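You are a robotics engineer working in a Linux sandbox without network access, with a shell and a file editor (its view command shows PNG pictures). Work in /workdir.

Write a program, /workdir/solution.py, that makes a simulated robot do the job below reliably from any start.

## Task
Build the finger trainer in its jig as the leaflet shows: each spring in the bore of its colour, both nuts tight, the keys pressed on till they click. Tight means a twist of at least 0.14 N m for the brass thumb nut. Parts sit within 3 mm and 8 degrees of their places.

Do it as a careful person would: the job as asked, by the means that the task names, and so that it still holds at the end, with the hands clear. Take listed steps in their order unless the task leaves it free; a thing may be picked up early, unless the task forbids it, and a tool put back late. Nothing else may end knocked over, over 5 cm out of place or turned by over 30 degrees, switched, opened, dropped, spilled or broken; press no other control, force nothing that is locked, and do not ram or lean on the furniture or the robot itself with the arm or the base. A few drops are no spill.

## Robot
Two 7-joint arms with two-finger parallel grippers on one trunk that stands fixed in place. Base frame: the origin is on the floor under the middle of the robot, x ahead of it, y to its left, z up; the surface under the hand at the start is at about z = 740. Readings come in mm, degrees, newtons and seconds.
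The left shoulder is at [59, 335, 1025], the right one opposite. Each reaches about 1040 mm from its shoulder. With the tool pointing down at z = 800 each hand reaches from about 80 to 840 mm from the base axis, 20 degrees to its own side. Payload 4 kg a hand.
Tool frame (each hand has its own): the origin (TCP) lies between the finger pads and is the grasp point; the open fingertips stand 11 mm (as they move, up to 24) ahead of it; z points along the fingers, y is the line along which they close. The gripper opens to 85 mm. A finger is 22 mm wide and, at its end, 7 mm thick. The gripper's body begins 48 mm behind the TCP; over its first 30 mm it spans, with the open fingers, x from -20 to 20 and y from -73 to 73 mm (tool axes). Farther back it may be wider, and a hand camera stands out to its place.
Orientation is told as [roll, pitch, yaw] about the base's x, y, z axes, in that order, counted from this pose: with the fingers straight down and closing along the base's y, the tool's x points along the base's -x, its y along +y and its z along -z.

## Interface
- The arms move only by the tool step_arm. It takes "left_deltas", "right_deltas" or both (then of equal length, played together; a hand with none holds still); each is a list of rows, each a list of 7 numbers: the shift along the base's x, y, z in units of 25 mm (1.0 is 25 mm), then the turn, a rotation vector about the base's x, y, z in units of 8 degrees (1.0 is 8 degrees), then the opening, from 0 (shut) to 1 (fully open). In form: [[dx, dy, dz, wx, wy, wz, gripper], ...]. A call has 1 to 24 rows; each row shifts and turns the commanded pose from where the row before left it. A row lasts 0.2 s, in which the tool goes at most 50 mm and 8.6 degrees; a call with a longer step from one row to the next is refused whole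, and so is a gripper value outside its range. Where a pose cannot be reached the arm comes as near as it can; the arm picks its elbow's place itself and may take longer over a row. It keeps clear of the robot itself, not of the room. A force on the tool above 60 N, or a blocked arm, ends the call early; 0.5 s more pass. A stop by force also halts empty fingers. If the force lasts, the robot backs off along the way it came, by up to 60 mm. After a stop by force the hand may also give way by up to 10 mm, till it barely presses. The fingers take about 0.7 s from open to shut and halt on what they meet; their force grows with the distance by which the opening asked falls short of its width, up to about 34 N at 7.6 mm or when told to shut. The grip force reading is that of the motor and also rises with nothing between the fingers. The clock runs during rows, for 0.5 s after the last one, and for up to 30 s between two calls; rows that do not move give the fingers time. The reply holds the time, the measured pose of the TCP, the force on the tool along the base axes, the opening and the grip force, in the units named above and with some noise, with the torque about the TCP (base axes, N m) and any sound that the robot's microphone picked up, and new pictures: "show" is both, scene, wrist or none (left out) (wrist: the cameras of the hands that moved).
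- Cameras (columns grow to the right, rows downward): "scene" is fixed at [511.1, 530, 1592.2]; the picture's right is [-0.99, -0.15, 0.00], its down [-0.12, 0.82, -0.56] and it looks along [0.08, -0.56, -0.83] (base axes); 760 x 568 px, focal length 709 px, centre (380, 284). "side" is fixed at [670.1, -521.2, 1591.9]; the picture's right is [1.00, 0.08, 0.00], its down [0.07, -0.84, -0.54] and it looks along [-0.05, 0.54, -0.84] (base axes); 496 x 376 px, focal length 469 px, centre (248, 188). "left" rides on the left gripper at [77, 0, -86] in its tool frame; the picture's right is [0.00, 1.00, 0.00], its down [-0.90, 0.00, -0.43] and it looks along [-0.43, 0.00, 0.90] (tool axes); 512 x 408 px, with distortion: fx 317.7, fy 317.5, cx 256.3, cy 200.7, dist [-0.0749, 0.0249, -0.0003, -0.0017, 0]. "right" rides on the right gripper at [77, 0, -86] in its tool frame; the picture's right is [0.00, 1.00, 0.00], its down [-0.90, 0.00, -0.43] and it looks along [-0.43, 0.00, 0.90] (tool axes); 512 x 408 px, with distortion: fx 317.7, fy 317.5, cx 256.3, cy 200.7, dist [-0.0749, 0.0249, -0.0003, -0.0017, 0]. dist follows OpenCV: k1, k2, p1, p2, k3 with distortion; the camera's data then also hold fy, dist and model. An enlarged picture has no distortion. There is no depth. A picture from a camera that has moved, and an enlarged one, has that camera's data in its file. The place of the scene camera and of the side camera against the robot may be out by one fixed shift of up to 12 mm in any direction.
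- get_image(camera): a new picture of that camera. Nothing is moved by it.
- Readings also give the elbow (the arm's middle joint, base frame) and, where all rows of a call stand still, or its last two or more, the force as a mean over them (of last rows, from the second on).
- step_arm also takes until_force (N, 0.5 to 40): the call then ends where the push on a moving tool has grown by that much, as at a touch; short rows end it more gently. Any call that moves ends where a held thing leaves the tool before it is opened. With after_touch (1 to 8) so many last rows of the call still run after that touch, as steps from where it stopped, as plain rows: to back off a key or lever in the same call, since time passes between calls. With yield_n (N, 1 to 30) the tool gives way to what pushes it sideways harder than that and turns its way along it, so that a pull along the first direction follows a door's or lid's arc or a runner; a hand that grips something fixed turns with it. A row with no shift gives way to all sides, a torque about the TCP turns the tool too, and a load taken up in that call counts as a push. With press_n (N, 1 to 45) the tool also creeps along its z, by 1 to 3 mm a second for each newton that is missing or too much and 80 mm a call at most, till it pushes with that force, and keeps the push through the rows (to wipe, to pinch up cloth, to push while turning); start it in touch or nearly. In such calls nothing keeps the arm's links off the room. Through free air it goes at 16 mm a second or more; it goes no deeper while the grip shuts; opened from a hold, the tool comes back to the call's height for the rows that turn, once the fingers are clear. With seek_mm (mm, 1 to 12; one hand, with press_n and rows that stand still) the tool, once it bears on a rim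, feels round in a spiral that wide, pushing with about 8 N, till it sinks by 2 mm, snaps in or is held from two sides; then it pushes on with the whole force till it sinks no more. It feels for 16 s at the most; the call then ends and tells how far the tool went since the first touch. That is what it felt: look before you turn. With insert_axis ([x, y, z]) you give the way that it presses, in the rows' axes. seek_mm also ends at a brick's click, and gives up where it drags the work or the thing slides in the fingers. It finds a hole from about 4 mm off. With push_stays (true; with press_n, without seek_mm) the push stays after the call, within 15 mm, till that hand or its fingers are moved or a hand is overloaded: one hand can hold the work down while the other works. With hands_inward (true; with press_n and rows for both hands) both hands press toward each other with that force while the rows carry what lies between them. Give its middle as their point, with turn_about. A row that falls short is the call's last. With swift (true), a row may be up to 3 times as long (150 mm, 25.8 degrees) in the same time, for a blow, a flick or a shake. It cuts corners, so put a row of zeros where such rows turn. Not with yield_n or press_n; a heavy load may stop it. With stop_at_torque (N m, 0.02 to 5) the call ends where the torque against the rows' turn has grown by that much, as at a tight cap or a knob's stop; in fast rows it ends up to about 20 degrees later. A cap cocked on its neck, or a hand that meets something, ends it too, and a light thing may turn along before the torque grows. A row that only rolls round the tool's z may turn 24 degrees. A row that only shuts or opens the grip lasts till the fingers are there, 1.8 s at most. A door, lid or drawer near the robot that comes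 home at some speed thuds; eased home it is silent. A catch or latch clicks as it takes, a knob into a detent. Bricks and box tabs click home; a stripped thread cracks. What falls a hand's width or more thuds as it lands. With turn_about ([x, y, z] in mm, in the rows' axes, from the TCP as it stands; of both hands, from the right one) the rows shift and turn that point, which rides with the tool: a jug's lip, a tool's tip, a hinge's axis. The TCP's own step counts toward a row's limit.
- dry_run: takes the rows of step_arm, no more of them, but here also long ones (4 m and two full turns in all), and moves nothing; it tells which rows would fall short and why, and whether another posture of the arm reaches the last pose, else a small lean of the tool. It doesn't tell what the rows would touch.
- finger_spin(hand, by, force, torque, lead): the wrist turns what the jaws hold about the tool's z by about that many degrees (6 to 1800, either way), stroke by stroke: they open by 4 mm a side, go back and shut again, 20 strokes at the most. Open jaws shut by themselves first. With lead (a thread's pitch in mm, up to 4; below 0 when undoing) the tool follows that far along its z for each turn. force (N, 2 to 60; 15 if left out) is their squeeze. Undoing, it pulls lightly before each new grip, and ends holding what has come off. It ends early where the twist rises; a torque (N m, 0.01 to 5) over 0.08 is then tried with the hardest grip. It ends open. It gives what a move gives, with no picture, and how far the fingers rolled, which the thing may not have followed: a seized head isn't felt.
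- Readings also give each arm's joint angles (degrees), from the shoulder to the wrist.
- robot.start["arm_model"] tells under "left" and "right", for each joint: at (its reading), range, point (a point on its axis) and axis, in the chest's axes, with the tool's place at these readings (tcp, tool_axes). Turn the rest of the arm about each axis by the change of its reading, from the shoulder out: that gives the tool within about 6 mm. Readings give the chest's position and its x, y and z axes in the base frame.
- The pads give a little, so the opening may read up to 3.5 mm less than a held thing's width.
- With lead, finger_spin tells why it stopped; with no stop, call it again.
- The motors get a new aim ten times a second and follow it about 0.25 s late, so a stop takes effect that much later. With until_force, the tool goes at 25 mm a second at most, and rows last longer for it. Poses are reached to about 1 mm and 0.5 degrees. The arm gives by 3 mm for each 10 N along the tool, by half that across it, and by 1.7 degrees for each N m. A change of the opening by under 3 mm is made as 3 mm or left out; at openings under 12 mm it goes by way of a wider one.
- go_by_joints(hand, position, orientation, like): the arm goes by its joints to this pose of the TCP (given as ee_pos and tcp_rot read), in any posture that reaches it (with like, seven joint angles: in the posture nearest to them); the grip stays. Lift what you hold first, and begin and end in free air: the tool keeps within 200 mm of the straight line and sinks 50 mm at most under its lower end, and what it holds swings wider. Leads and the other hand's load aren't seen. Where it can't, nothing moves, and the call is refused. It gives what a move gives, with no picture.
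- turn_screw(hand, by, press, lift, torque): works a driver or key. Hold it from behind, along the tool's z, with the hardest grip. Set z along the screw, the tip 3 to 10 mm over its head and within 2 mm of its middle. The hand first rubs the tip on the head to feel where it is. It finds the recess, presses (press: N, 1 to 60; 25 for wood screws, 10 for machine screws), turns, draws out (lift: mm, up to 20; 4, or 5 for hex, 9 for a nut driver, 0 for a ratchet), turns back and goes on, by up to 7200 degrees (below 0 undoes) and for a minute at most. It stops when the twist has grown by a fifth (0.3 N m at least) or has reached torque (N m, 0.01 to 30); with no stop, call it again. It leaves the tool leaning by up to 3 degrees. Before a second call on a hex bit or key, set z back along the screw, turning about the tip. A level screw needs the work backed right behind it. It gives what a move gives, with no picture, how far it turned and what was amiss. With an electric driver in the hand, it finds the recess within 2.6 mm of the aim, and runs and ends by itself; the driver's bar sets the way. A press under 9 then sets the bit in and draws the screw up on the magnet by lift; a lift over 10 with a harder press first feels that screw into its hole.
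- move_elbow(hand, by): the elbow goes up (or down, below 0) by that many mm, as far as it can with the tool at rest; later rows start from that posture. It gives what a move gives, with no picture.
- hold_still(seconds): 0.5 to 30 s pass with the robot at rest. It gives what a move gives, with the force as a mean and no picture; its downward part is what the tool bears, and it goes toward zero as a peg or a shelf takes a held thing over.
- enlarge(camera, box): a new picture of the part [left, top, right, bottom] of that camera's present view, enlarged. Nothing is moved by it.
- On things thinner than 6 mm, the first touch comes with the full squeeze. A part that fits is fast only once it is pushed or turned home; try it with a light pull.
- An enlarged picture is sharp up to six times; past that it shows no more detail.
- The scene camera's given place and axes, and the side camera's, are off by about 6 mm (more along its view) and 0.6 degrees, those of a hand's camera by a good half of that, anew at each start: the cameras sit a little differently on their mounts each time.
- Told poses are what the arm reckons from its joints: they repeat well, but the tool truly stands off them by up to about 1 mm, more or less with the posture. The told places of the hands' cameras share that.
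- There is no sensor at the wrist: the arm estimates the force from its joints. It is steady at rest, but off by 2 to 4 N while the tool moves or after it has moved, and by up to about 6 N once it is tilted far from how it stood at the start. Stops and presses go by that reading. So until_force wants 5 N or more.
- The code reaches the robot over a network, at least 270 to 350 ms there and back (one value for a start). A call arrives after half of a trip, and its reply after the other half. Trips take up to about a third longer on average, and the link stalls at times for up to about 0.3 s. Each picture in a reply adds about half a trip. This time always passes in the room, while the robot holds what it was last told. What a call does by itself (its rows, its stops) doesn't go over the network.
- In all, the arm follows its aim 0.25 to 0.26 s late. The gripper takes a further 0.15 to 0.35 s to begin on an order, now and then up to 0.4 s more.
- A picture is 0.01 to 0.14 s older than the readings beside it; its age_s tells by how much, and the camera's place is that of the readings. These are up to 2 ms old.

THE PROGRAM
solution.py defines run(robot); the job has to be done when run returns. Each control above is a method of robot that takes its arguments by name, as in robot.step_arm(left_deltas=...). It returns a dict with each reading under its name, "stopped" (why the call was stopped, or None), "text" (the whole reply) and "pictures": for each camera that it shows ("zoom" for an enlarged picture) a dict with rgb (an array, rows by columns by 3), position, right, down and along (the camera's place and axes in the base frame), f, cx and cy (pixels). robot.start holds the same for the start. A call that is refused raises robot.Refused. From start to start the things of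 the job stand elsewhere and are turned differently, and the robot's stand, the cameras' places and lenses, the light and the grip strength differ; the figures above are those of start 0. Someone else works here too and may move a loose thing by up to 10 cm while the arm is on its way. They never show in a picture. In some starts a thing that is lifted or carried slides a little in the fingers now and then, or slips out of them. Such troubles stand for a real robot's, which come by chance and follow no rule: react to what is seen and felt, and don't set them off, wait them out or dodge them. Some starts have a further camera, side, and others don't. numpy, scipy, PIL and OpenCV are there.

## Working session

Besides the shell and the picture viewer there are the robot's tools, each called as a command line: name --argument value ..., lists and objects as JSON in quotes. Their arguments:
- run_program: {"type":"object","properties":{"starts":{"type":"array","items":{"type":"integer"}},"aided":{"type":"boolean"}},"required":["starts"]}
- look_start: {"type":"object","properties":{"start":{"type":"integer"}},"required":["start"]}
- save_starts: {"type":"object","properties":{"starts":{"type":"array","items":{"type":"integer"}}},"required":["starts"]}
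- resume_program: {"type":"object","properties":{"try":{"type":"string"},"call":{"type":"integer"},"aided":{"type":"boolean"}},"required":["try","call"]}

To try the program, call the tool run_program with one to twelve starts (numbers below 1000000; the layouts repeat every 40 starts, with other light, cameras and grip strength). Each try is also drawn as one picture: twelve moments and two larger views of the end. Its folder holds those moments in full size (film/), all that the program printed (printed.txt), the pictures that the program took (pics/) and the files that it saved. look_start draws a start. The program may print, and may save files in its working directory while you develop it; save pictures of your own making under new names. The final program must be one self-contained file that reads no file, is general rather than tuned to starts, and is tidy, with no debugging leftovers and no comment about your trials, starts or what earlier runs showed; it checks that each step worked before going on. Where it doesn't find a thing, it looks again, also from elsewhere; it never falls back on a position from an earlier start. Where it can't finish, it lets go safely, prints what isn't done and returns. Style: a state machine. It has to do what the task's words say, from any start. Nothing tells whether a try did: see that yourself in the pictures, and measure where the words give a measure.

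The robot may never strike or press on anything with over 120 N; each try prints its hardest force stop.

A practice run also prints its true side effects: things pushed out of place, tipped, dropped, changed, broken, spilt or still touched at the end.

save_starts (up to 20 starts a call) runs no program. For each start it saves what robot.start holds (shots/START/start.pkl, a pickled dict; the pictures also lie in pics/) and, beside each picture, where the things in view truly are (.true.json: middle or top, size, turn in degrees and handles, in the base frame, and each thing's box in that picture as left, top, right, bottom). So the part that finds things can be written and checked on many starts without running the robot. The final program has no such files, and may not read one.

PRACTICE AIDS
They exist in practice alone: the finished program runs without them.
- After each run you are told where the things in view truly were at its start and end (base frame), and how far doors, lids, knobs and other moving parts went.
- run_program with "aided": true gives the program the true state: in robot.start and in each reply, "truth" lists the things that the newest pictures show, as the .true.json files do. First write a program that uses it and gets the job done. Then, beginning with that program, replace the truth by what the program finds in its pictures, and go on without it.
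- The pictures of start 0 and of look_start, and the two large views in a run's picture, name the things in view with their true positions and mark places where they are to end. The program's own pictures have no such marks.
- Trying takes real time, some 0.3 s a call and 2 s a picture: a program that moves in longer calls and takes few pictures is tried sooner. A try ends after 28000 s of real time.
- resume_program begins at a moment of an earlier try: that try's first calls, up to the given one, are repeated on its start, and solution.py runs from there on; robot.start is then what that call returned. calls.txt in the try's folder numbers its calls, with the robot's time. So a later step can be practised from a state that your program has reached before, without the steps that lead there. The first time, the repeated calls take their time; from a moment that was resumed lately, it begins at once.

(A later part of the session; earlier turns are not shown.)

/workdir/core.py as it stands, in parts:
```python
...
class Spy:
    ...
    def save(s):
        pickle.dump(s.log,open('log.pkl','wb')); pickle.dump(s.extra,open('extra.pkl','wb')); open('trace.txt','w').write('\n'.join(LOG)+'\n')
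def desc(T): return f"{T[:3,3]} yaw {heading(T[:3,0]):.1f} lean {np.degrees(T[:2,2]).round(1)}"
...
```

```bash
cd /workdir; grep -n "^LOST" runs/025_start109/trace.txt; grep -B7 -A3 "^LOST" runs/025_start1{04,09,16}/trace.txt | cut -d/ -f2- | cut -c1-230 | sed 's/trace.txt//'; sed -n '/^FIND \[press on the key over the blue/,$p' runs/025_start109/trace.txt | cut -c1-200 | grep -v "^FIND\|^SEARCH" | head -60
```

```text
351:LOST [put on the nut at the round end] call 239 t=377
512:LOST [press on the key over the red spring] call 375 t=961
570:LOST [press on the key over the red spring] call 435 t=1060
025_start104/-    fit12 pic11 frame_outline [851.7   72.26 740.27] yaw -70.3 lean [-0. -0.] q0.95
025_start104/-    fit13 pic11 frame_outline [851.7   72.25 740.26] yaw -70.3 lean [-0. -0.] q0.95 marks 1.00
025_start104/-  #23 37.7 l  8x [ -0.6   0.6 -32.2] {'until_force': 8} -> [821.4, 132.1, 801.7] [-0.1, 21.6, -160.6] F[-1.0, 0.8, 3.6] w30.0  
025_start104/-  #24 39.1 l  1x [0. 0. 0.]  -> [821.3, 131.3, 801.8] [-0.1, 22.0, -160.3] F[-0.4, -0.2, -0.3] w16.0  
025_start104/-  #25 40.5 l  3x [ 0.  0. 32.]  -> [821.5, 132.3, 833.9] [-0.2, 21.9, -160.2] F[-1.1, -0.1, -1.3] w16.0  
025_start104/-AIM [put the frame in the jig] call 25 t=40
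025_start104/-  #26 43.1 l  9x [-169.8  -66.8   41.9]  -> [651.2, 64.9, 876.8] [-0.1, 22.3, -180.0] F[1.1, -0.8, -0.1] w0.0 stopped in row 9 (left hand): the held thing left the tool 
025_start104/:LOST [put the frame in the jig] call 26 t=43
025_start104/-  #27 44.7 l  1x [0. 0. 0.]  -> [651.6, 65.1, 876.8] [-0.1, 22.2, -179.9] F[0.2, -0.9, -0.1] w26.0  
025_start104/-  #28 48.4 l  14x [ 8.9 78.3 47.6]  -> [659.7, 143.7, 923.6] [0.1, 18.2, 89.7] F[0.2, 0.0, 0.9] w26.0  
025_start104/-FIND [put the frame in the jig] call 29 t=48
--
025_start109/-  #234 368.7 r  7x [  -0.2   71.9 -116.3]  -> [618.2, -337.9, 807.3] [-0.2, 18.1, -89.9] F[-0.4, -0.8, -1.1] w31.9  
025_start109/-    fit72 pic80 nut_outline [ 618.17 -332.68  740.76] yaw -90.0 lean [-0. -0.] q1.00 marks 1.00
025_start109/-  #236 372.0 r  8x [  0.1   0.1 -31.9] {'until_force': 8} -> [618.1, -337.8, 774.9] [-0.2, 18.0, -89.8] F[-0.3, 0.4, 0.7] w31.9  
025_start109/-  #237 373.5 r  1x [0. 0. 0.]  -> [618.0, -337.7, 775.1] [-0.2, 18.0, -89.8] F[-0.4, 0.2, 0.9] w18.6  
025_start109/-  #238 374.9 r  3x [ 0.  0. 32.]  -> [617.8, -338.5, 807.8] [-0.2, 18.0, -89.8] F[0.6, 0.2, -1.5] w18.6  
025_start109/-AIM [put on the nut at the round end] call 238 t=375
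025_start109/-  #239 376.6 r  13x [ 82.8 259.9  96.6]  -> [624.8, -316.0, 904.0] [-0.3, 18.0, -89.9] F[1.1, 0.1, -0.8] w0.0 stopped in row 4 (right hand): the held thing left the tool 
025_start109/:LOST [put on the nut at the round end] call 239 t=377
025_start109/-  #240 378.2 r  1x [0. 0. 0.]  -> [625.0, -315.6, 904.0] [-0.2, 18.1, -89.9] F[1.2, 0.3, -0.7] w28.1  
025_start109/-  #241 379.8 r  4x [ -0.2 -70.5  20.6]  -> [624.3, -386.3, 924.4] [-0.1, 17.9, -89.9] F[0.4, 0.5, -0.6] w28.1  
025_start109/-FIND [put on the nut at the round end] call 242 t=380
--
025_start109/-  #370 952.8 r  7x [  -0.1   70.7 -123.1]  -> [735.0, -158.1, 800.5] [-0.2, 18.0, -90.1] F[1.1, -0.8, -1.0] w31.5  
025_start109/-    fit96 pic124 key_outline [ 734.72 -152.01  740.99] yaw -90.0 lean [0. 0.] q0.95 marks 1.00
025_start109/-  #372 956.0 r  8x [  0.3  -0.2 -31.7] {'until_force': 8} -> [735.2, -158.6, 768.9] [-0.1, 18.0, -90.0] F[-0.1, 0.0, 0.8] w31.5  
025_start109/-  #373 957.6 r  1x [0. 0. 0.]  -> [735.1, -158.6, 768.7] [-0.1, 18.0, -90.0] F[-0.2, -0.1, 0.8] w18.2  
025_start109/-  #374 959.0 r  3x [ 0.  0. 32.]  -> [735.0, -158.4, 801.3] [-0.1, 18.0, -90.0] F[0.7, -1.3, -0.4] w18.2  
025_start109/-AIM [press on the key over the red spring] call 374 t=959
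025_start109/-  #375 960.8 r  10x [-34.2 155.6 104.5]  -> [735.0, -156.1, 904.6] [-0.1, 18.0, -90.1] F[1.8, -1.4, -2.4] w0.0 stopped in row 5 (right hand): the held thing left the tool 
025_start109/:LOST [press on the key over the red spring] call 375 t=961
025_start109/-  #376 962.6 r  1x [0. 0. 0.]  -> [735.1, -156.1, 904.8] [-0.1, 18.0, -90.1] F[1.5, -1.3, -2.3] w28.9  
025_start109/-  #377 964.2 r  4x [ -0.  -70.3  19.8]  -> [734.9, -226.2, 924.3] [-0.1, 18.1, -90.1] F[0.5, -0.1, -0.3] w28.9  
025_start109/-FIND [press on the key over the red spring] call 378 t=964
--
025_start109/-  #430 1051.3 r  8x [ 61.9  35.9 -92. ]  -> [670.6, -216.5, 799.7] [-0.2, 18.0, -84.1] F[-1.5, -1.0, 0.0] w32.7  
025_start109/-    fit102 pic148 key_outline [ 669.86 -209.93  740.61] yaw -83.9 lean [ 0. -0.] q1.00 marks 1.00
025_start109/-  #432 1054.6 r  8x [ -0.1  -0.  -31.5] {'until_force': 8} -> [670.5, -216.8, 768.0] [-0.2, 17.9, -84.1] F[0.0, 0.3, 1.1] w32.7  
025_start109/-  #433 1056.1 r  1x [0. 0. 0.]  -> [670.5, -216.7, 768.3] [-0.2, 17.9, -84.1] F[0.0, 0.1, 1.4] w18.6  
025_start109/-  #434 1057.6 r  3x [ 0.  0. 32.]  -> [670.8, -216.4, 800.5] [-0.1, 17.9, -84.1] F[1.3, -0.1, -0.9] w18.6  
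025_start109/-AIM [press on the key over the red spring] call 434 t=1058
025_start109/-  #435 1059.9 r  12x [ 29.8 203.4 105. ]  -> [685.2, -121.3, 905.0] [-0.3, 17.9, -86.6] F[0.6, -2.0, -0.4] w0.0 stopped in row 8 (right hand): the held thing left the tool heard: thud
025_start109/:LOST [press on the key over the red spring] call 435 t=1060
025_start109/-  #436 1061.5 r  1x [0. 0. 0.]  -> [685.3, -121.3, 905.2] [-0.2, 18.1, -86.5] F[-0.2, -1.9, -0.3] w28.9  
025_start109/-  #437 1063.1 r  4x [ -0.6 -70.3  19.6]  -> [684.6, -192.0, 924.9] [0.0, 18.0, -89.9] F[1.3, -0.6, -0.8] w28.9  
025_start109/-FIND [press on the key over the red spring] call 438 t=1063
--
025_start116/-  #379 941.0 r  7x [  16.5   73.6 -130.3]  -> [757.6, -232.0, 801.6] [0.1, 17.9, -90.0] F[-0.5, -0.5, 0.1] w31.6  
025_start116/-    fit104 pic117 key_outline [ 757.77 -224.71  740.86] yaw -90.0 lean [-0.  0.] q0.93 marks 1.00
025_start116/-  #381 944.2 r  8x [ -0.6  -0.  -32.2] {'until_force': 8} -> [757.3, -231.1, 769.2] [0.0, 17.9, -90.0] F[-0.9, -1.2, 2.2] w31.6  
025_start116/-  #382 945.7 r  1x [0. 0. 0.]  -> [757.4, -231.1, 769.4] [0.1, 17.9, -90.0] F[-1.1, -1.1, 2.3] w18.3  
025_start116/-  #383 947.1 r  3x [ 0.  0. 32.]  -> [756.9, -232.0, 801.8] [-0.2, 18.1, -90.1] F[1.0, -0.6, 0.0] w18.3  
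025_start116/-AIM [press on the key over the blue spring] call 383 t=947
025_start116/-  #384 949.8 r  11x [-55.7 182.4 106.3]  -> [709.9, -78.4, 908.0] [0.0, 18.1, -90.1] F[-0.2, 1.3, 0.5] w0.0 stopped in row 10 (right hand): the held thing left the tool heard: thud
025_start116/:LOST [press on the key over the blue spring] call 384 t=950
025_start116/-  #385 951.6 r  1x [0. 0. 0.]  -> [709.9, -78.3, 908.1] [-0.1, 18.2, -90.1] F[-0.5, 1.7, 0.7] w28.8  
025_start116/-  #386 953.3 r  4x [ -2.7 -74.   23.4]  -> [707.3, -153.1, 931.9] [0.0, 18.3, -90.1] F[0.2, 1.5, 0.1] w28.8  
025_start116/-FIND [press on the key over the blue spring] call 387 t=953
--
025_start116/-  #401 974.0 r  8x [ -0.1  -0.7 -32. ] {'until_force': 8} -> [698.5, -144.4, 766.7] [0.1, 7.8, -64.6] F[0.1, -2.1, 1.3] w28.8  
025_start116/-  #402 975.5 r  1x [0. 0. 0.]  -> [698.4, -144.4, 766.8] [0.1, 7.8, -64.6] F[0.1, -2.0, 1.6] w13.6  
025_start116/-  #403 976.9 r  3x [ 0.  0. 32.]  -> [698.3, -143.5, 799.7] [0.1, 7.8, -64.6] F[0.7, -0.4, 0.2] w13.6  
025_start116/-SET_DOWN [press on the key over the blue spring] call 403 t=977
025_start116/-  #404 981.4 r  22x [-33.3 -35.9   0.2]  -> [665.9, -178.8, 890.8] [-0.2, 7.7, -176.3] F[-0.4, -1.4, 1.4] w0.0 stopped in row 18 (right hand): the held thing left the tool heard: thud
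025_start116/-  #405 983.0 r  1x [0. 0. 0.]  -> [666.0, -178.9, 890.9] [-0.2, 7.7, -176.4] F[-0.3, -0.9, 1.1] w27.9  
025_start116/-  #406 984.5 r  3x [ 0.  0. 32.]  -> [665.7, -178.9, 923.3] [-0.2, 7.7, -176.4] F[1.1, 0.0, 0.5] w27.9  
025_start116/:LOST [press on the key over the blue spring] call 406 t=984
025_start116/-  #407 986.1 r  1x [0. 0. 0.]  -> [665.8, -179.0, 922.9] [-0.2, 7.7, -176.4] F[1.3, -0.1, 0.4] w23.9  
025_start116/-  #408 989.7 r  14x [  0.4 -81.1   8.2]  -> [666.2, -259.4, 930.6] [-0.1, 18.0, -90.0] F[0.2, -0.3, 0.6] w23.9  
025_start116/-FIND [press on the key over the blue spring] call 409 t=990
  #500 1150.1 r  5x [102.4 -55.   48.8]  -> [689.4, -111.8, 963.6] [0.2, 18.0, -89.9] F[-0.8, -0.3, -1.1] w28.9  
  #502 1154.1 r  12x [   0.2 -340.2    0.3]  -> [689.9, -452.0, 964.0] [0.2, 17.9, -89.9] F[0.4, -1.3, 0.5] w28.9  
  #504 1156.8 r  6x [  0.  169.9   0.1]  -> [689.8, -281.4, 963.9] [-0.3, 17.9, -90.1] F[0.7, -1.0, 0.1] w28.9  
  #506 1159.9 r  8x [-210.   -57.7  -14.2]  -> [479.7, -338.7, 950.3] [0.0, 17.8, -90.2] F[1.0, -0.7, -0.5] w28.9  
  #507 1162.9 l  11x [ 209.7 -225.3   16.7]  -> [689.5, 116.0, 966.6] [0.1, 18.1, 89.9] F[-0.1, 0.0, -0.6] w27.4  
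  #509 1166.8 l  12x [ -0.1 340.   -0.1]  -> [689.5, 456.9, 966.7] [0.1, 18.2, 89.9] F[0.0, 0.8, -0.7] w27.4  
  #511 1169.7 l  7x [  -0.1 -170.2   -0.1]  -> [688.9, 285.3, 966.4] [0.1, 18.1, 89.9] F[0.9, 0.0, -1.5] w27.4  
  #513 1172.0 l  4x [ 55.3 -33.  -40. ]  -> [744.2, 252.6, 927.0] [0.1, 18.1, 89.9] F[0.2, 0.7, -0.3] w27.4  
SURVEY [press on the key over the blue spring] call 514 t=1172
  #516 1174.7 l  4x [-16.6 -55.4 -14.7]  -> [728.0, 197.1, 912.2] [0.1, -2.2, 90.1] F[-1.5, -0.6, -1.5] w27.4  
  #519 1178.0 l  7x [139.1   8.  -17.8]  -> [867.0, 205.4, 894.4] [-23.0, 16.8, 83.0] F[-0.5, -0.1, -1.5] w27.4  
    fit117 pic183 any_pose lead [968.04 156.96 740.91] []
  #522 1184.7 l  12x [-258.   247.1   42.1]  -> [608.5, 452.8, 936.5] [0.0, 18.1, 89.8] F[0.3, 0.0, -1.6] w27.4  
  #524 1187.5 l  7x [   0.1 -170.1   -0.1]  -> [608.5, 282.5, 936.1] [0.0, 18.0, 89.7] F[1.2, 1.0, -0.7] w27.4  
  #526 1190.2 l  7x [   0.1 -170.     0. ]  -> [609.1, 112.2, 936.1] [0.0, 18.0, 90.2] F[1.3, 1.5, -1.9] w27.4  
  #528 1193.4 l  9x [-129.8  228.7   13.1]  -> [478.7, 342.2, 948.8] [0.0, 18.1, 90.2] F[0.3, 0.3, -0.9] w27.4  
  #529 1196.1 r  9x [130.1 230.9 -15.7]  -> [610.3, -107.7, 934.0] [-0.2, 17.9, -90.2] F[-0.1, -1.1, -0.5] w28.9  
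  #531 1199.9 r  12x [  -0.1 -340.2    0.1]  -> [609.9, -448.3, 933.9] [-0.2, 17.9, -90.2] F[0.6, -2.1, -0.6] w28.9  
  #533 1202.6 r  6x [  0.  169.9   0.1]  -> [610.2, -278.1, 934.4] [-0.1, 17.8, -90.2] F[0.7, -1.4, 0.5] w28.9  
  #535 1205.2 r  6x [-130.1  -61.3   15.7]  -> [480.1, -339.3, 949.3] [0.0, 17.8, -90.2] F[0.4, -1.5, -0.6] w28.9  
  #536 1208.0 l  9x [243.2 101.3 -53. ]  -> [722.4, 443.4, 895.5] [0.1, 18.1, 90.3] F[0.5, 0.8, -1.9] w27.4  
  #538 1210.5 l  6x [  16.6 -165.1    0.1]  -> [738.5, 278.5, 896.3] [0.1, 18.0, 90.3] F[2.5, 1.2, -1.5] w27.4  
  #540 1213.5 l  7x [   0.1 -170.2   -0. ]  -> [738.2, 107.9, 896.1] [0.1, 18.0, 90.3] F[1.1, 1.3, -1.4] w27.0  
  #542 1217.3 l  12x [-259.6  233.4   53.1]  -> [478.8, 341.7, 949.4] [-0.1, 18.1, 90.2] F[-0.1, 0.5, -0.4] w27.4  
  #543 1220.7 r  12x [260.  235.8 -55.5]  -> [739.8, -104.6, 894.8] [-0.1, 17.9, -90.2] F[-0.8, -1.0, 0.1] w28.9  
  #545 1224.5 r  11x [ -15.1 -335.3   -0.1]  -> [724.7, -439.5, 894.5] [0.0, 18.0, -90.1] F[1.1, -0.9, -0.8] w28.9  
  #547 1227.5 r  6x [ 15.2 165.5   0. ]  -> [739.7, -272.8, 894.7] [0.1, 17.9, -90.0] F[-0.3, -1.5, 0.2] w28.9  
GIVE_UP [press on the key over the blue spring] call 548 t=1228
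FINISH [press on the key over the blue spring] call 548 t=1228
  #549 1230.9 r  10x [-260.   -66.2   55.7]  -> [479.7, -339.5, 950.2] [0.2, 17.9, -90.1] F[0.2, -1.4, -0.7] w28.9  
```

```bash
cd /workdir && ls && wc -l src/*.py && cat src/a_geometry.py src/c_arm.py
```

```text
build.sh
cat2.py
core.py
cs.py
devlib.py
dl.py
ed.py
exp.py
exp_lib.py
g1.py
g2.py
holds.py
jigs.json
jigs.py
lm.py
mkstate.py
mont.py
montage.py
o28.txt
old
p1.py
p2.py
p3.py
p4.py
p5.py
p6.py
p7.py
pics
pv.py
reach_plate.py
runs
sf.py
shots
slides.py
solution.py
src
start0
state.py
stats.py
t1.py
t10.py
t11.py
t12.py
t13.py
t14.py
t15.py
t16.py
t17.py
t18.py
t19.py
t2.py
t20.py
t21.py
t22.py
t23.py
t24.py
t25.py
t26.py
t27.py
t28.py
t29.py
t3.py
t30.py
t31.py
t32.py
t33.py
t4.py
t5.py
t6.py
t7.py
t8.py
t9.py
tr.py
view
vis.py
x_chaos.py
x_drop.py
x_par.py
   129 src/a_geometry.py
   258 src/b_vision.py
   274 src/c_arm.py
   225 src/d_shapes.py
   467 src/e_parts.py
   208 src/f_planning.py
   511 src/g_job.py
   118 src/z_dev.py
  2190 total
from collections import Counter
from dataclasses import dataclass, replace
from enum import Enum
from functools import cache
from itertools import product
from typing import Callable

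import cv2
import numpy as np
from scipy.ndimage import gaussian_filter1d
from scipy.spatial.transform import Rotation

# ----------------------------------------------------------------------------
# Geometry.  Lengths are in mm, angles in degrees, poses are 4 x 4 matrices.
# ----------------------------------------------------------------------------

X, Y, Z = np.eye(3)
FINGERS_DOWN = np.diag([-1.0, 1.0, -1.0])


def turn(axis, degrees):
    return Rotation.from_rotvec(unit(axis) * degrees, degrees=True).as_matrix()


def turn_vector(matrix):
    return Rotation.from_matrix(matrix).as_rotvec(degrees=True)


def unit(vector):
    vector = np.asarray(vector, float)
    return vector / (np.linalg.norm(vector, axis=-1, keepdims=True) + 1e-12)


def norm(vector):
    return float(np.linalg.norm(vector))


def pose(place=(0, 0, 0), axes=None):
    matrix = np.eye(4)
    matrix[:3, 3] = place
    if axes is not None:
        matrix[:3, :3] = axes
    return matrix


def small_pose(six):
    return pose(six[:3], Rotation.from_rotvec(six[3:], degrees=True).as_matrix())


def step_between(start, end):
    """The shift and the turn vector, in the base's axes, from one pose to another."""
    return np.r_[end[:3, 3] - start[:3, 3], turn_vector(end[:3, :3] @ start[:3, :3].T)]


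def stepped(start, step):
    return pose(start[:3, 3] + step[:3], small_pose(step)[:3, :3] @ start[:3, :3])


def inverse(matrix):
    return np.linalg.inv(matrix)


def apply(matrix, points):
    return np.asarray(points, float) @ matrix[:3, :3].T + matrix[:3, 3]


def apply_each(matrices, points):
    return np.einsum("cij,nj->cni", matrices[:, :3, :3], points) + matrices[:, None, :3, 3]


def place_of(matrix):
    return matrix[:3, 3].copy()


def shifted(matrix, shift):
    return pose(shift) @ matrix


def heading(vector):
    return float(np.degrees(np.arctan2(vector[1], vector[0])))


def wrap(degrees):
    return (degrees + 180.0) % 360.0 - 180.0


def angle_between(a, b):
    return float(np.degrees(np.arccos(np.clip(unit(a) @ unit(b), -1, 1))))


def tilt_of(matrix):
    return angle_between(matrix[:3, 2], Z)


def attitude(yaw, pitch=0.0, roll=0.0):
    """Tool axes.  The pitch, about the closing line, leans the wrist to the camera's side."""
    return turn(Z, yaw) @ turn(X, roll) @ turn(Y, -pitch) @ FINGERS_DOWN


def attitude_angles(axes):
    x, y, z = (axes @ FINGERS_DOWN).T
    return np.degrees([np.arctan2(-y[0], y[1]), np.arctan2(x[2], z[2]), np.arcsin(np.clip(y[2], -1, 1))])


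def tool_angles(tool):
    """What a reading calls the orientation of a pose."""
    return Rotation.from_matrix(tool[:3, :3] @ FINGERS_DOWN).as_euler("xyz", degrees=True)


def corners(where, half_length, half_width, height, foot=0.0):
    return apply(where, list(product((-half_length, half_length), (-half_width, half_width), (foot, height))))


def box_distance(points, where, half_length, half_width, height):
    """How far each point lies outside a box that stands on the table; below 0 inside."""
    local = apply(inverse(where), points)
    beyond = np.stack([abs(local[..., 0]) - half_length, abs(local[..., 1]) - half_width,
                       local[..., 2] - height], -1)
    return np.linalg.norm(np.maximum(beyond, 0), axis=-1) + np.minimum(beyond.max(-1), 0)


def hidden_by(eye, points, where, low, high):
    """Which of the lines of sight from the eye to the points pass through a box."""
    start = apply(inverse(where), eye)
    rays = apply(inverse(where), points) - start
    rays = np.where(np.abs(rays) < 1e-6, 1e-6, rays)
    a, b = (np.array(low) - start) / rays, (np.array(high) - start) / rays
    enter, leave = np.minimum(a, b).max(-1), np.maximum(a, b).min(-1)
    return (enter < leave) & (enter < 1) & (leave > 0)


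# ----------------------------------------------------------------------------
# An arm with its gripper and its camera
# ----------------------------------------------------------------------------

FULL_OPENING = 85.0
WRIST_TO_TCP = 309.5
EASY_REACH, FULL_REACH = 714.0, 726.0
WIDEST_WRIST = 570.0        # keeps the forearm over the table, and off what stands beside it
WORK_PITCH, EASY_PITCHES, STEEP_PITCHES = -18.0, (-39.0, 9.0), (-61.0, 38.0)
STILL = np.zeros(6)


def finger_outline(opening):
    """The edges of both pads as their camera sees them, in the tool's axes."""
    half, tip, x = opening / 2, fingertip_reach(opening), PAD_HALF_WIDTH
    root, corner = tip - PAD_LENGTH, tip - 3.5
    edges = []
    for side in (1, -1):
        face, rubber, back = (side * (half + depth) for depth in (0.05, PAD_RUBBER, PAD_THICKNESS))
        edges += [line((x, back, tip - 5), (x, back, root + 2), 14),
                  line((x, rubber, tip - 5), (x, rubber, root + 2), 10),
                  line((-x, face, tip - 6), (-x, face, root + 2), 14),
                  line((-5, face, tip), (5, face, tip), 6),
                  line((x, rubber, corner), (x, back - side, corner), 7),
                  line((x, rubber + side, root), (x, back - side, root), 5)]
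    return lambda eye: edges


@cache
def hand_points(opening):
    """Points on the skin of the fingers, the gripper's body and the camera, in the tool's axes."""
    half, tip = opening / 2, fingertip_reach(opening)
    points = []
    for back in (0, 5, 12, 20, 30, 40, 50, 60, 72, 84, 96):
        outer = min(half + 7 + 0.46 * max(back - 4, 0), 73)
        thick = PAD_HALF_WIDTH if back < 40 else 20
        points += [(x * thick, side * y, tip - back) for x in (-1, -0.5, 0, 0.5, 1) for side in (1, -1)
                   for y in (half, (half + outer) / 2, outer)]
    points += [point for z in (-92, -120, -150) for point in arc((0, 0, z), 43, 16)[:, 0]]
    return np.concatenate([points, corners(CAMERA_MOUNT, 15, 15, 0, -30)])


class Arm:
    def __init__(self, rig, name):
        self.rig, self.name = rig, name
        self.side = 1 if name == "left" else -1
        self.lens, self.mat = rig.robot.start["pictures"][name], None
        self.offset = np.zeros(3)       # from the told TCP to the one that goes with the pictures
        self.mount = self.told_mount = inverse(self.tool) @ told_camera(self.lens)
        self.asked_opening = min(FULL_OPENING, self.read("grip_width"))
        model = rig.robot.start["arm_model"][name]
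        self.shoulder = np.array(model["point"][1]) + rig.robot.start["chest position"]
        self.first_joints = self.read("joint angles")
        self.aim, self.free_moves = self.tool, 0

    # Readings

    def read(self, what):
        value = self.rig.readings[f"{self.name}_{what}"]
        return np.array(value, float) if isinstance(value, (list, tuple)) else value

    @property
    def tool(self):
        axes = Rotation.from_euler("xyz", self.read("tcp_rot"), degrees=True).as_matrix()
        return pose(self.read("ee_pos") + self.offset, axes @ FINGERS_DOWN)

    @property
    def opening(self):
        return self.read("grip_width")

    # Reach

    def to_wrist(self, tool):
        return apply(tool, [0, 0, -WRIST_TO_TCP]) - self.shoulder

    def stretch(self, tool):
        return norm(self.to_wrist(tool))

    def overhang(self, tool):
        """How much too far to the side the wrist stands at that pose."""
        return max(self.side * (self.to_wrist(tool) + self.shoulder)[1] - WIDEST_WRIST, 0.0)

    def twist(self, tool):
        """About how far the last joint stands from its middle at that pose."""
        return wrap(attitude_angles(tool[:3, :3])[0] - heading(self.to_wrist(tool)) - 180)

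    def can_lean(self, tool):
        """The tool can lean far only with its camera toward the other arm."""
        yaw, pitch, roll = attitude_angles(tool[:3, :3])
        low, high = STEEP_PITCHES if abs(wrap(yaw - 90 * self.side)) < 25 else EASY_PITCHES
        return low < pitch < high and abs(roll) < 50

    def reaches(self, tool):
        return (self.stretch(tool) < FULL_REACH and abs(self.twist(tool)) < 152 and self.can_lean(tool)
                and self.overhang(tool) == 0)

    def drawn_in(self, tool, reach=EASY_REACH):
        """The pose, shifted level toward the shoulder as far as the reach demands."""
        tool = shifted(tool, -Y * self.side * self.overhang(tool))
        wrist = self.to_wrist(tool)
        excess = norm(wrist[:2]) - np.sqrt(max(reach ** 2 - wrist[2] ** 2, 0))
        return shifted(tool, -unit(wrist * [1, 1, 0]) * max(excess, 0))

    # Motion

    def play(self, steps, loaded=False, **options):
        """Plays steps (a shift and a turn vector each); tells why it was stopped, or None.

        loaded says that the tool bears on something, and so stays behind its aim.
        """
        for first in range(0, len(steps), 24):
            batch = steps[first:first + 24]
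            rows = [[*map(float, step / [25, 25, 25, 8, 8, 8]), self.asked_opening / FULL_OPENING] for step in batch]
            stopped = self.rig.call("step_arm", **{f"{self.name}_deltas": rows}, **options)
            for step in batch:
                self.aim = stepped(self.aim, step)
            if "show" in options:
                self.agree_with_camera()
            if stopped or not loaded:
                self.follow_aim(afresh=bool(stopped) or "press_n" in options)
            if stopped:
                return stopped
        return None

    def agree_with_camera(self):
        """Takes up the small gap between the told places of the tool and of its camera."""
        told = told_camera(self.rig.readings["pictures"][self.name]) @ inverse(self.told_mount)
        gap = place_of(told) - place_of(self.tool)
        self.offset, self.aim = self.offset + gap, shifted(self.aim, gap)

    def follow_aim(self, afresh):
        """Keeps track of the commanded pose, round which the readings scatter."""
        gap = step_between(self.aim, self.tool)
        self.free_moves = 0 if afresh or abs(gap).max() > 2 else self.free_moves + 1
        self.aim = stepped(self.aim, gap / min(self.free_moves + 1, 5))

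    def steps_to(self, poses, speed):
        steps, here, start = [], self.aim, attitude_angles(self.aim[:3, :3])
        wound = self.side * (160 - self.read("joint angles")[6])
        start[0] = wound + wrap(start[0] - wound)
        for goal in poses:
            end = attitude_angles(goal[:3, :3])
            end[0] = heading(self.to_wrist(goal)) + self.side * 180 + self.twist(goal)
            origin, way = place_of(here), place_of(goal) - place_of(here)
            count = int(np.ceil(max(norm(way) / (speed * 0.2), np.abs(end - start).sum() / 8.0, 1)))
            for share in np.arange(1, count + 1) / count:
                then = pose(origin + share * way, attitude(*(start + share * (end - start))))
                then = self.drawn_in(then, FULL_REACH + 2)
                steps.append(step_between(here, then))
                here = then
            start = end
        return steps

    def go(self, *poses, speed=170.0, rest=0, **options):
        """Goes in straight lines through the poses, at a speed in mm a second."""
        return self.play(self.steps_to(poses, speed) + [STILL] * rest, **options)

    def shift(self, by, speed=60.0, rest=0, **options):
        count = int(np.ceil(max(norm(by) / (speed * 0.2), 1)))
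        return self.play([np.r_[by, 0, 0, 0] / count] * count + [STILL] * rest, **options)

    def travel(self, goal, height, **options):
        """Goes up to a height, across with the tool leaning little, and down to the goal."""
        ways = []
        for end in (self.aim, goal):
            over = shifted(end, Z * max(height - end[2, 3], 0))
            yaw, pitch, roll = attitude_angles(end[:3, :3])
            way = [over] if end[2, 3] < height - 1 else []
            if not EASY_PITCHES[0] < pitch < EASY_PITCHES[1]:
                way.append(pose(place_of(over), attitude(yaw, np.clip(pitch, *EASY_PITCHES), roll)))
            ways.append([self.drawn_in(tool) for tool in way])
        return self.go(*ways[0], *ways[1][::-1], goal, rest=1, **options)

    @property
    def wrist_flipped(self):
        joints = self.read("joint angles")
        return abs(joints[4]) > 100 or joints[5] < 0

    def unflip(self, goal):
        """Goes by the joints to a pose in free air, in the posture that the arm had at first."""
        self.rig.call("go_by_joints", hand=self.name, position=place_of(goal).tolist(),
                      orientation=tool_angles(goal).tolist(), like=self.first_joints.tolist())
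        self.follow_aim(afresh=True)

    def miss(self, goal):
        """How far the fingertips are from where a pose would have them."""
        tip = Z * fingertip_reach(self.opening)
        return apply(self.tool, tip) - apply(goal, tip)

    def settle(self, goal, speed=70.0, within=0.35):
        """Goes to a pose, and corrects till the fingertips are close to it in the level."""
        stopped = self.go(goal, speed=speed, rest=1)
        for _ in range(3):
            miss = self.miss(goal)
            if stopped or norm(miss[:2]) < within:
                break
            stopped = self.play([np.r_[-0.7 * miss, 0, 0, 0]])
        return stopped

    def grip(self, opening):
        self.asked_opening = float(np.clip(opening, 0, FULL_OPENING))
        return self.play([STILL])

    def spin(self, degrees, lead, force, torque):
        """Turns what is between the jaws, stroke by stroke; tells why it stopped, or None."""
        stopped = self.rig.call("finger_spin", hand=self.name, by=degrees, lead=lead, force=force, torque=torque)
        self.asked_opening = self.opening
        self.follow_aim(afresh=True)
        return stopped

    # Camera

    def over(self, eye, axes=None):
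        """The tool's pose that brings the camera to a place, or as near as the arm reaches."""
        axes = attitude(90 * self.side, WORK_PITCH) if axes is None else axes
        return self.drawn_in(pose(eye - axes @ place_of(self.mount), axes))

    def view(self, picture):
        return View(picture, self.mount, self.opening, self.mat, self.told_mount)

    def look(self):
        """A whole picture; it has to show mostly the mat, which sets the colours."""
        view = self.view(self.rig.robot.get_image(camera=self.name)["pictures"][self.name])
        view.mat = self.mat = view.mat_colour()
        return view

    def look_at(self, points, margin=0.0):
        """An enlarged picture that holds the points, with a margin in mm."""
        seen = apply(inverse(self.tool @ self.mount), np.reshape(points, (-1, 3)))
        depth = np.maximum(seen[:, 2:], 20.0)
        pixels = self.lens["f"] * seen[:, :2] / depth + [self.lens["cx"], self.lens["cy"]]
        rim = self.lens["f"] * margin / depth
        low, high = (pixels - rim).min(0), (pixels + rim).max(0)
        half = np.clip(((high - low) / CAMERA_SIZE).max(), 1 / 6, 0.98) * CAMERA_SIZE / 2
        middle = np.clip((low + high) / 2, half, CAMERA_SIZE - half)
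        box = [int(round(edge)) for edge in np.r_[middle - half, middle + half]]
        return self.view(self.rig.robot.enlarge(camera=self.name, box=box)["pictures"]["zoom"])

    def calibrate(self):
        """Finds how the camera sits on its mount from the fingers; tells if that worked."""
        views = []
        for opening, sides in ((FULL_OPENING, [(1,), (-1,)]), (22.0, [(1, -1)])):
            self.grip(opening)
            tip = fingertip_reach(opening)
            for shown in sides:
                pads = list(product((-PAD_HALF_WIDTH, PAD_HALF_WIDTH), np.multiply(shown, opening / 2 + 4),
                                    (tip, tip - 34)))
                views.append(self.look_at(apply(self.tool, pads), 9))
        sightings = [(view, finger_outline(view.opening)) for view in views]
        for view in views:
            view.camera, view.screens = self.told_mount, []
        grid = pose_grid(np.eye(4), self.told_mount, (0, 10, 0.5), (1, 10, 0.5), (2, 15, 2.5))
        fingers, quality = fit_outline(sightings, best_match(*sightings[-1], np.eye(4), grid),
                                       [5, 5, 5, 0.5, 0.5, 0.5], self.told_mount, (1.5, 1.2, 0.8, 0.5, 0.4, 0.3))
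        self.mount = inverse(fingers) @ self.told_mount
        return quality > 0.75


class Rig:
    """The robot with its newest readings."""

    def __init__(self, robot):
        self.robot = robot
        self.readings = robot.start
        self.clicked = False
        self.arms = self.left, self.right = Arm(self, "left"), Arm(self, "right")

    def call(self, control, **arguments):
        self.readings = getattr(self.robot, control)(**arguments)
        sounds = [row for row in self.readings["text"].splitlines() if row.startswith("heard")]
        self.clicked |= any("snap" in sound or "click" in sound for sound in sounds)
        return self.readings["stopped"]
```

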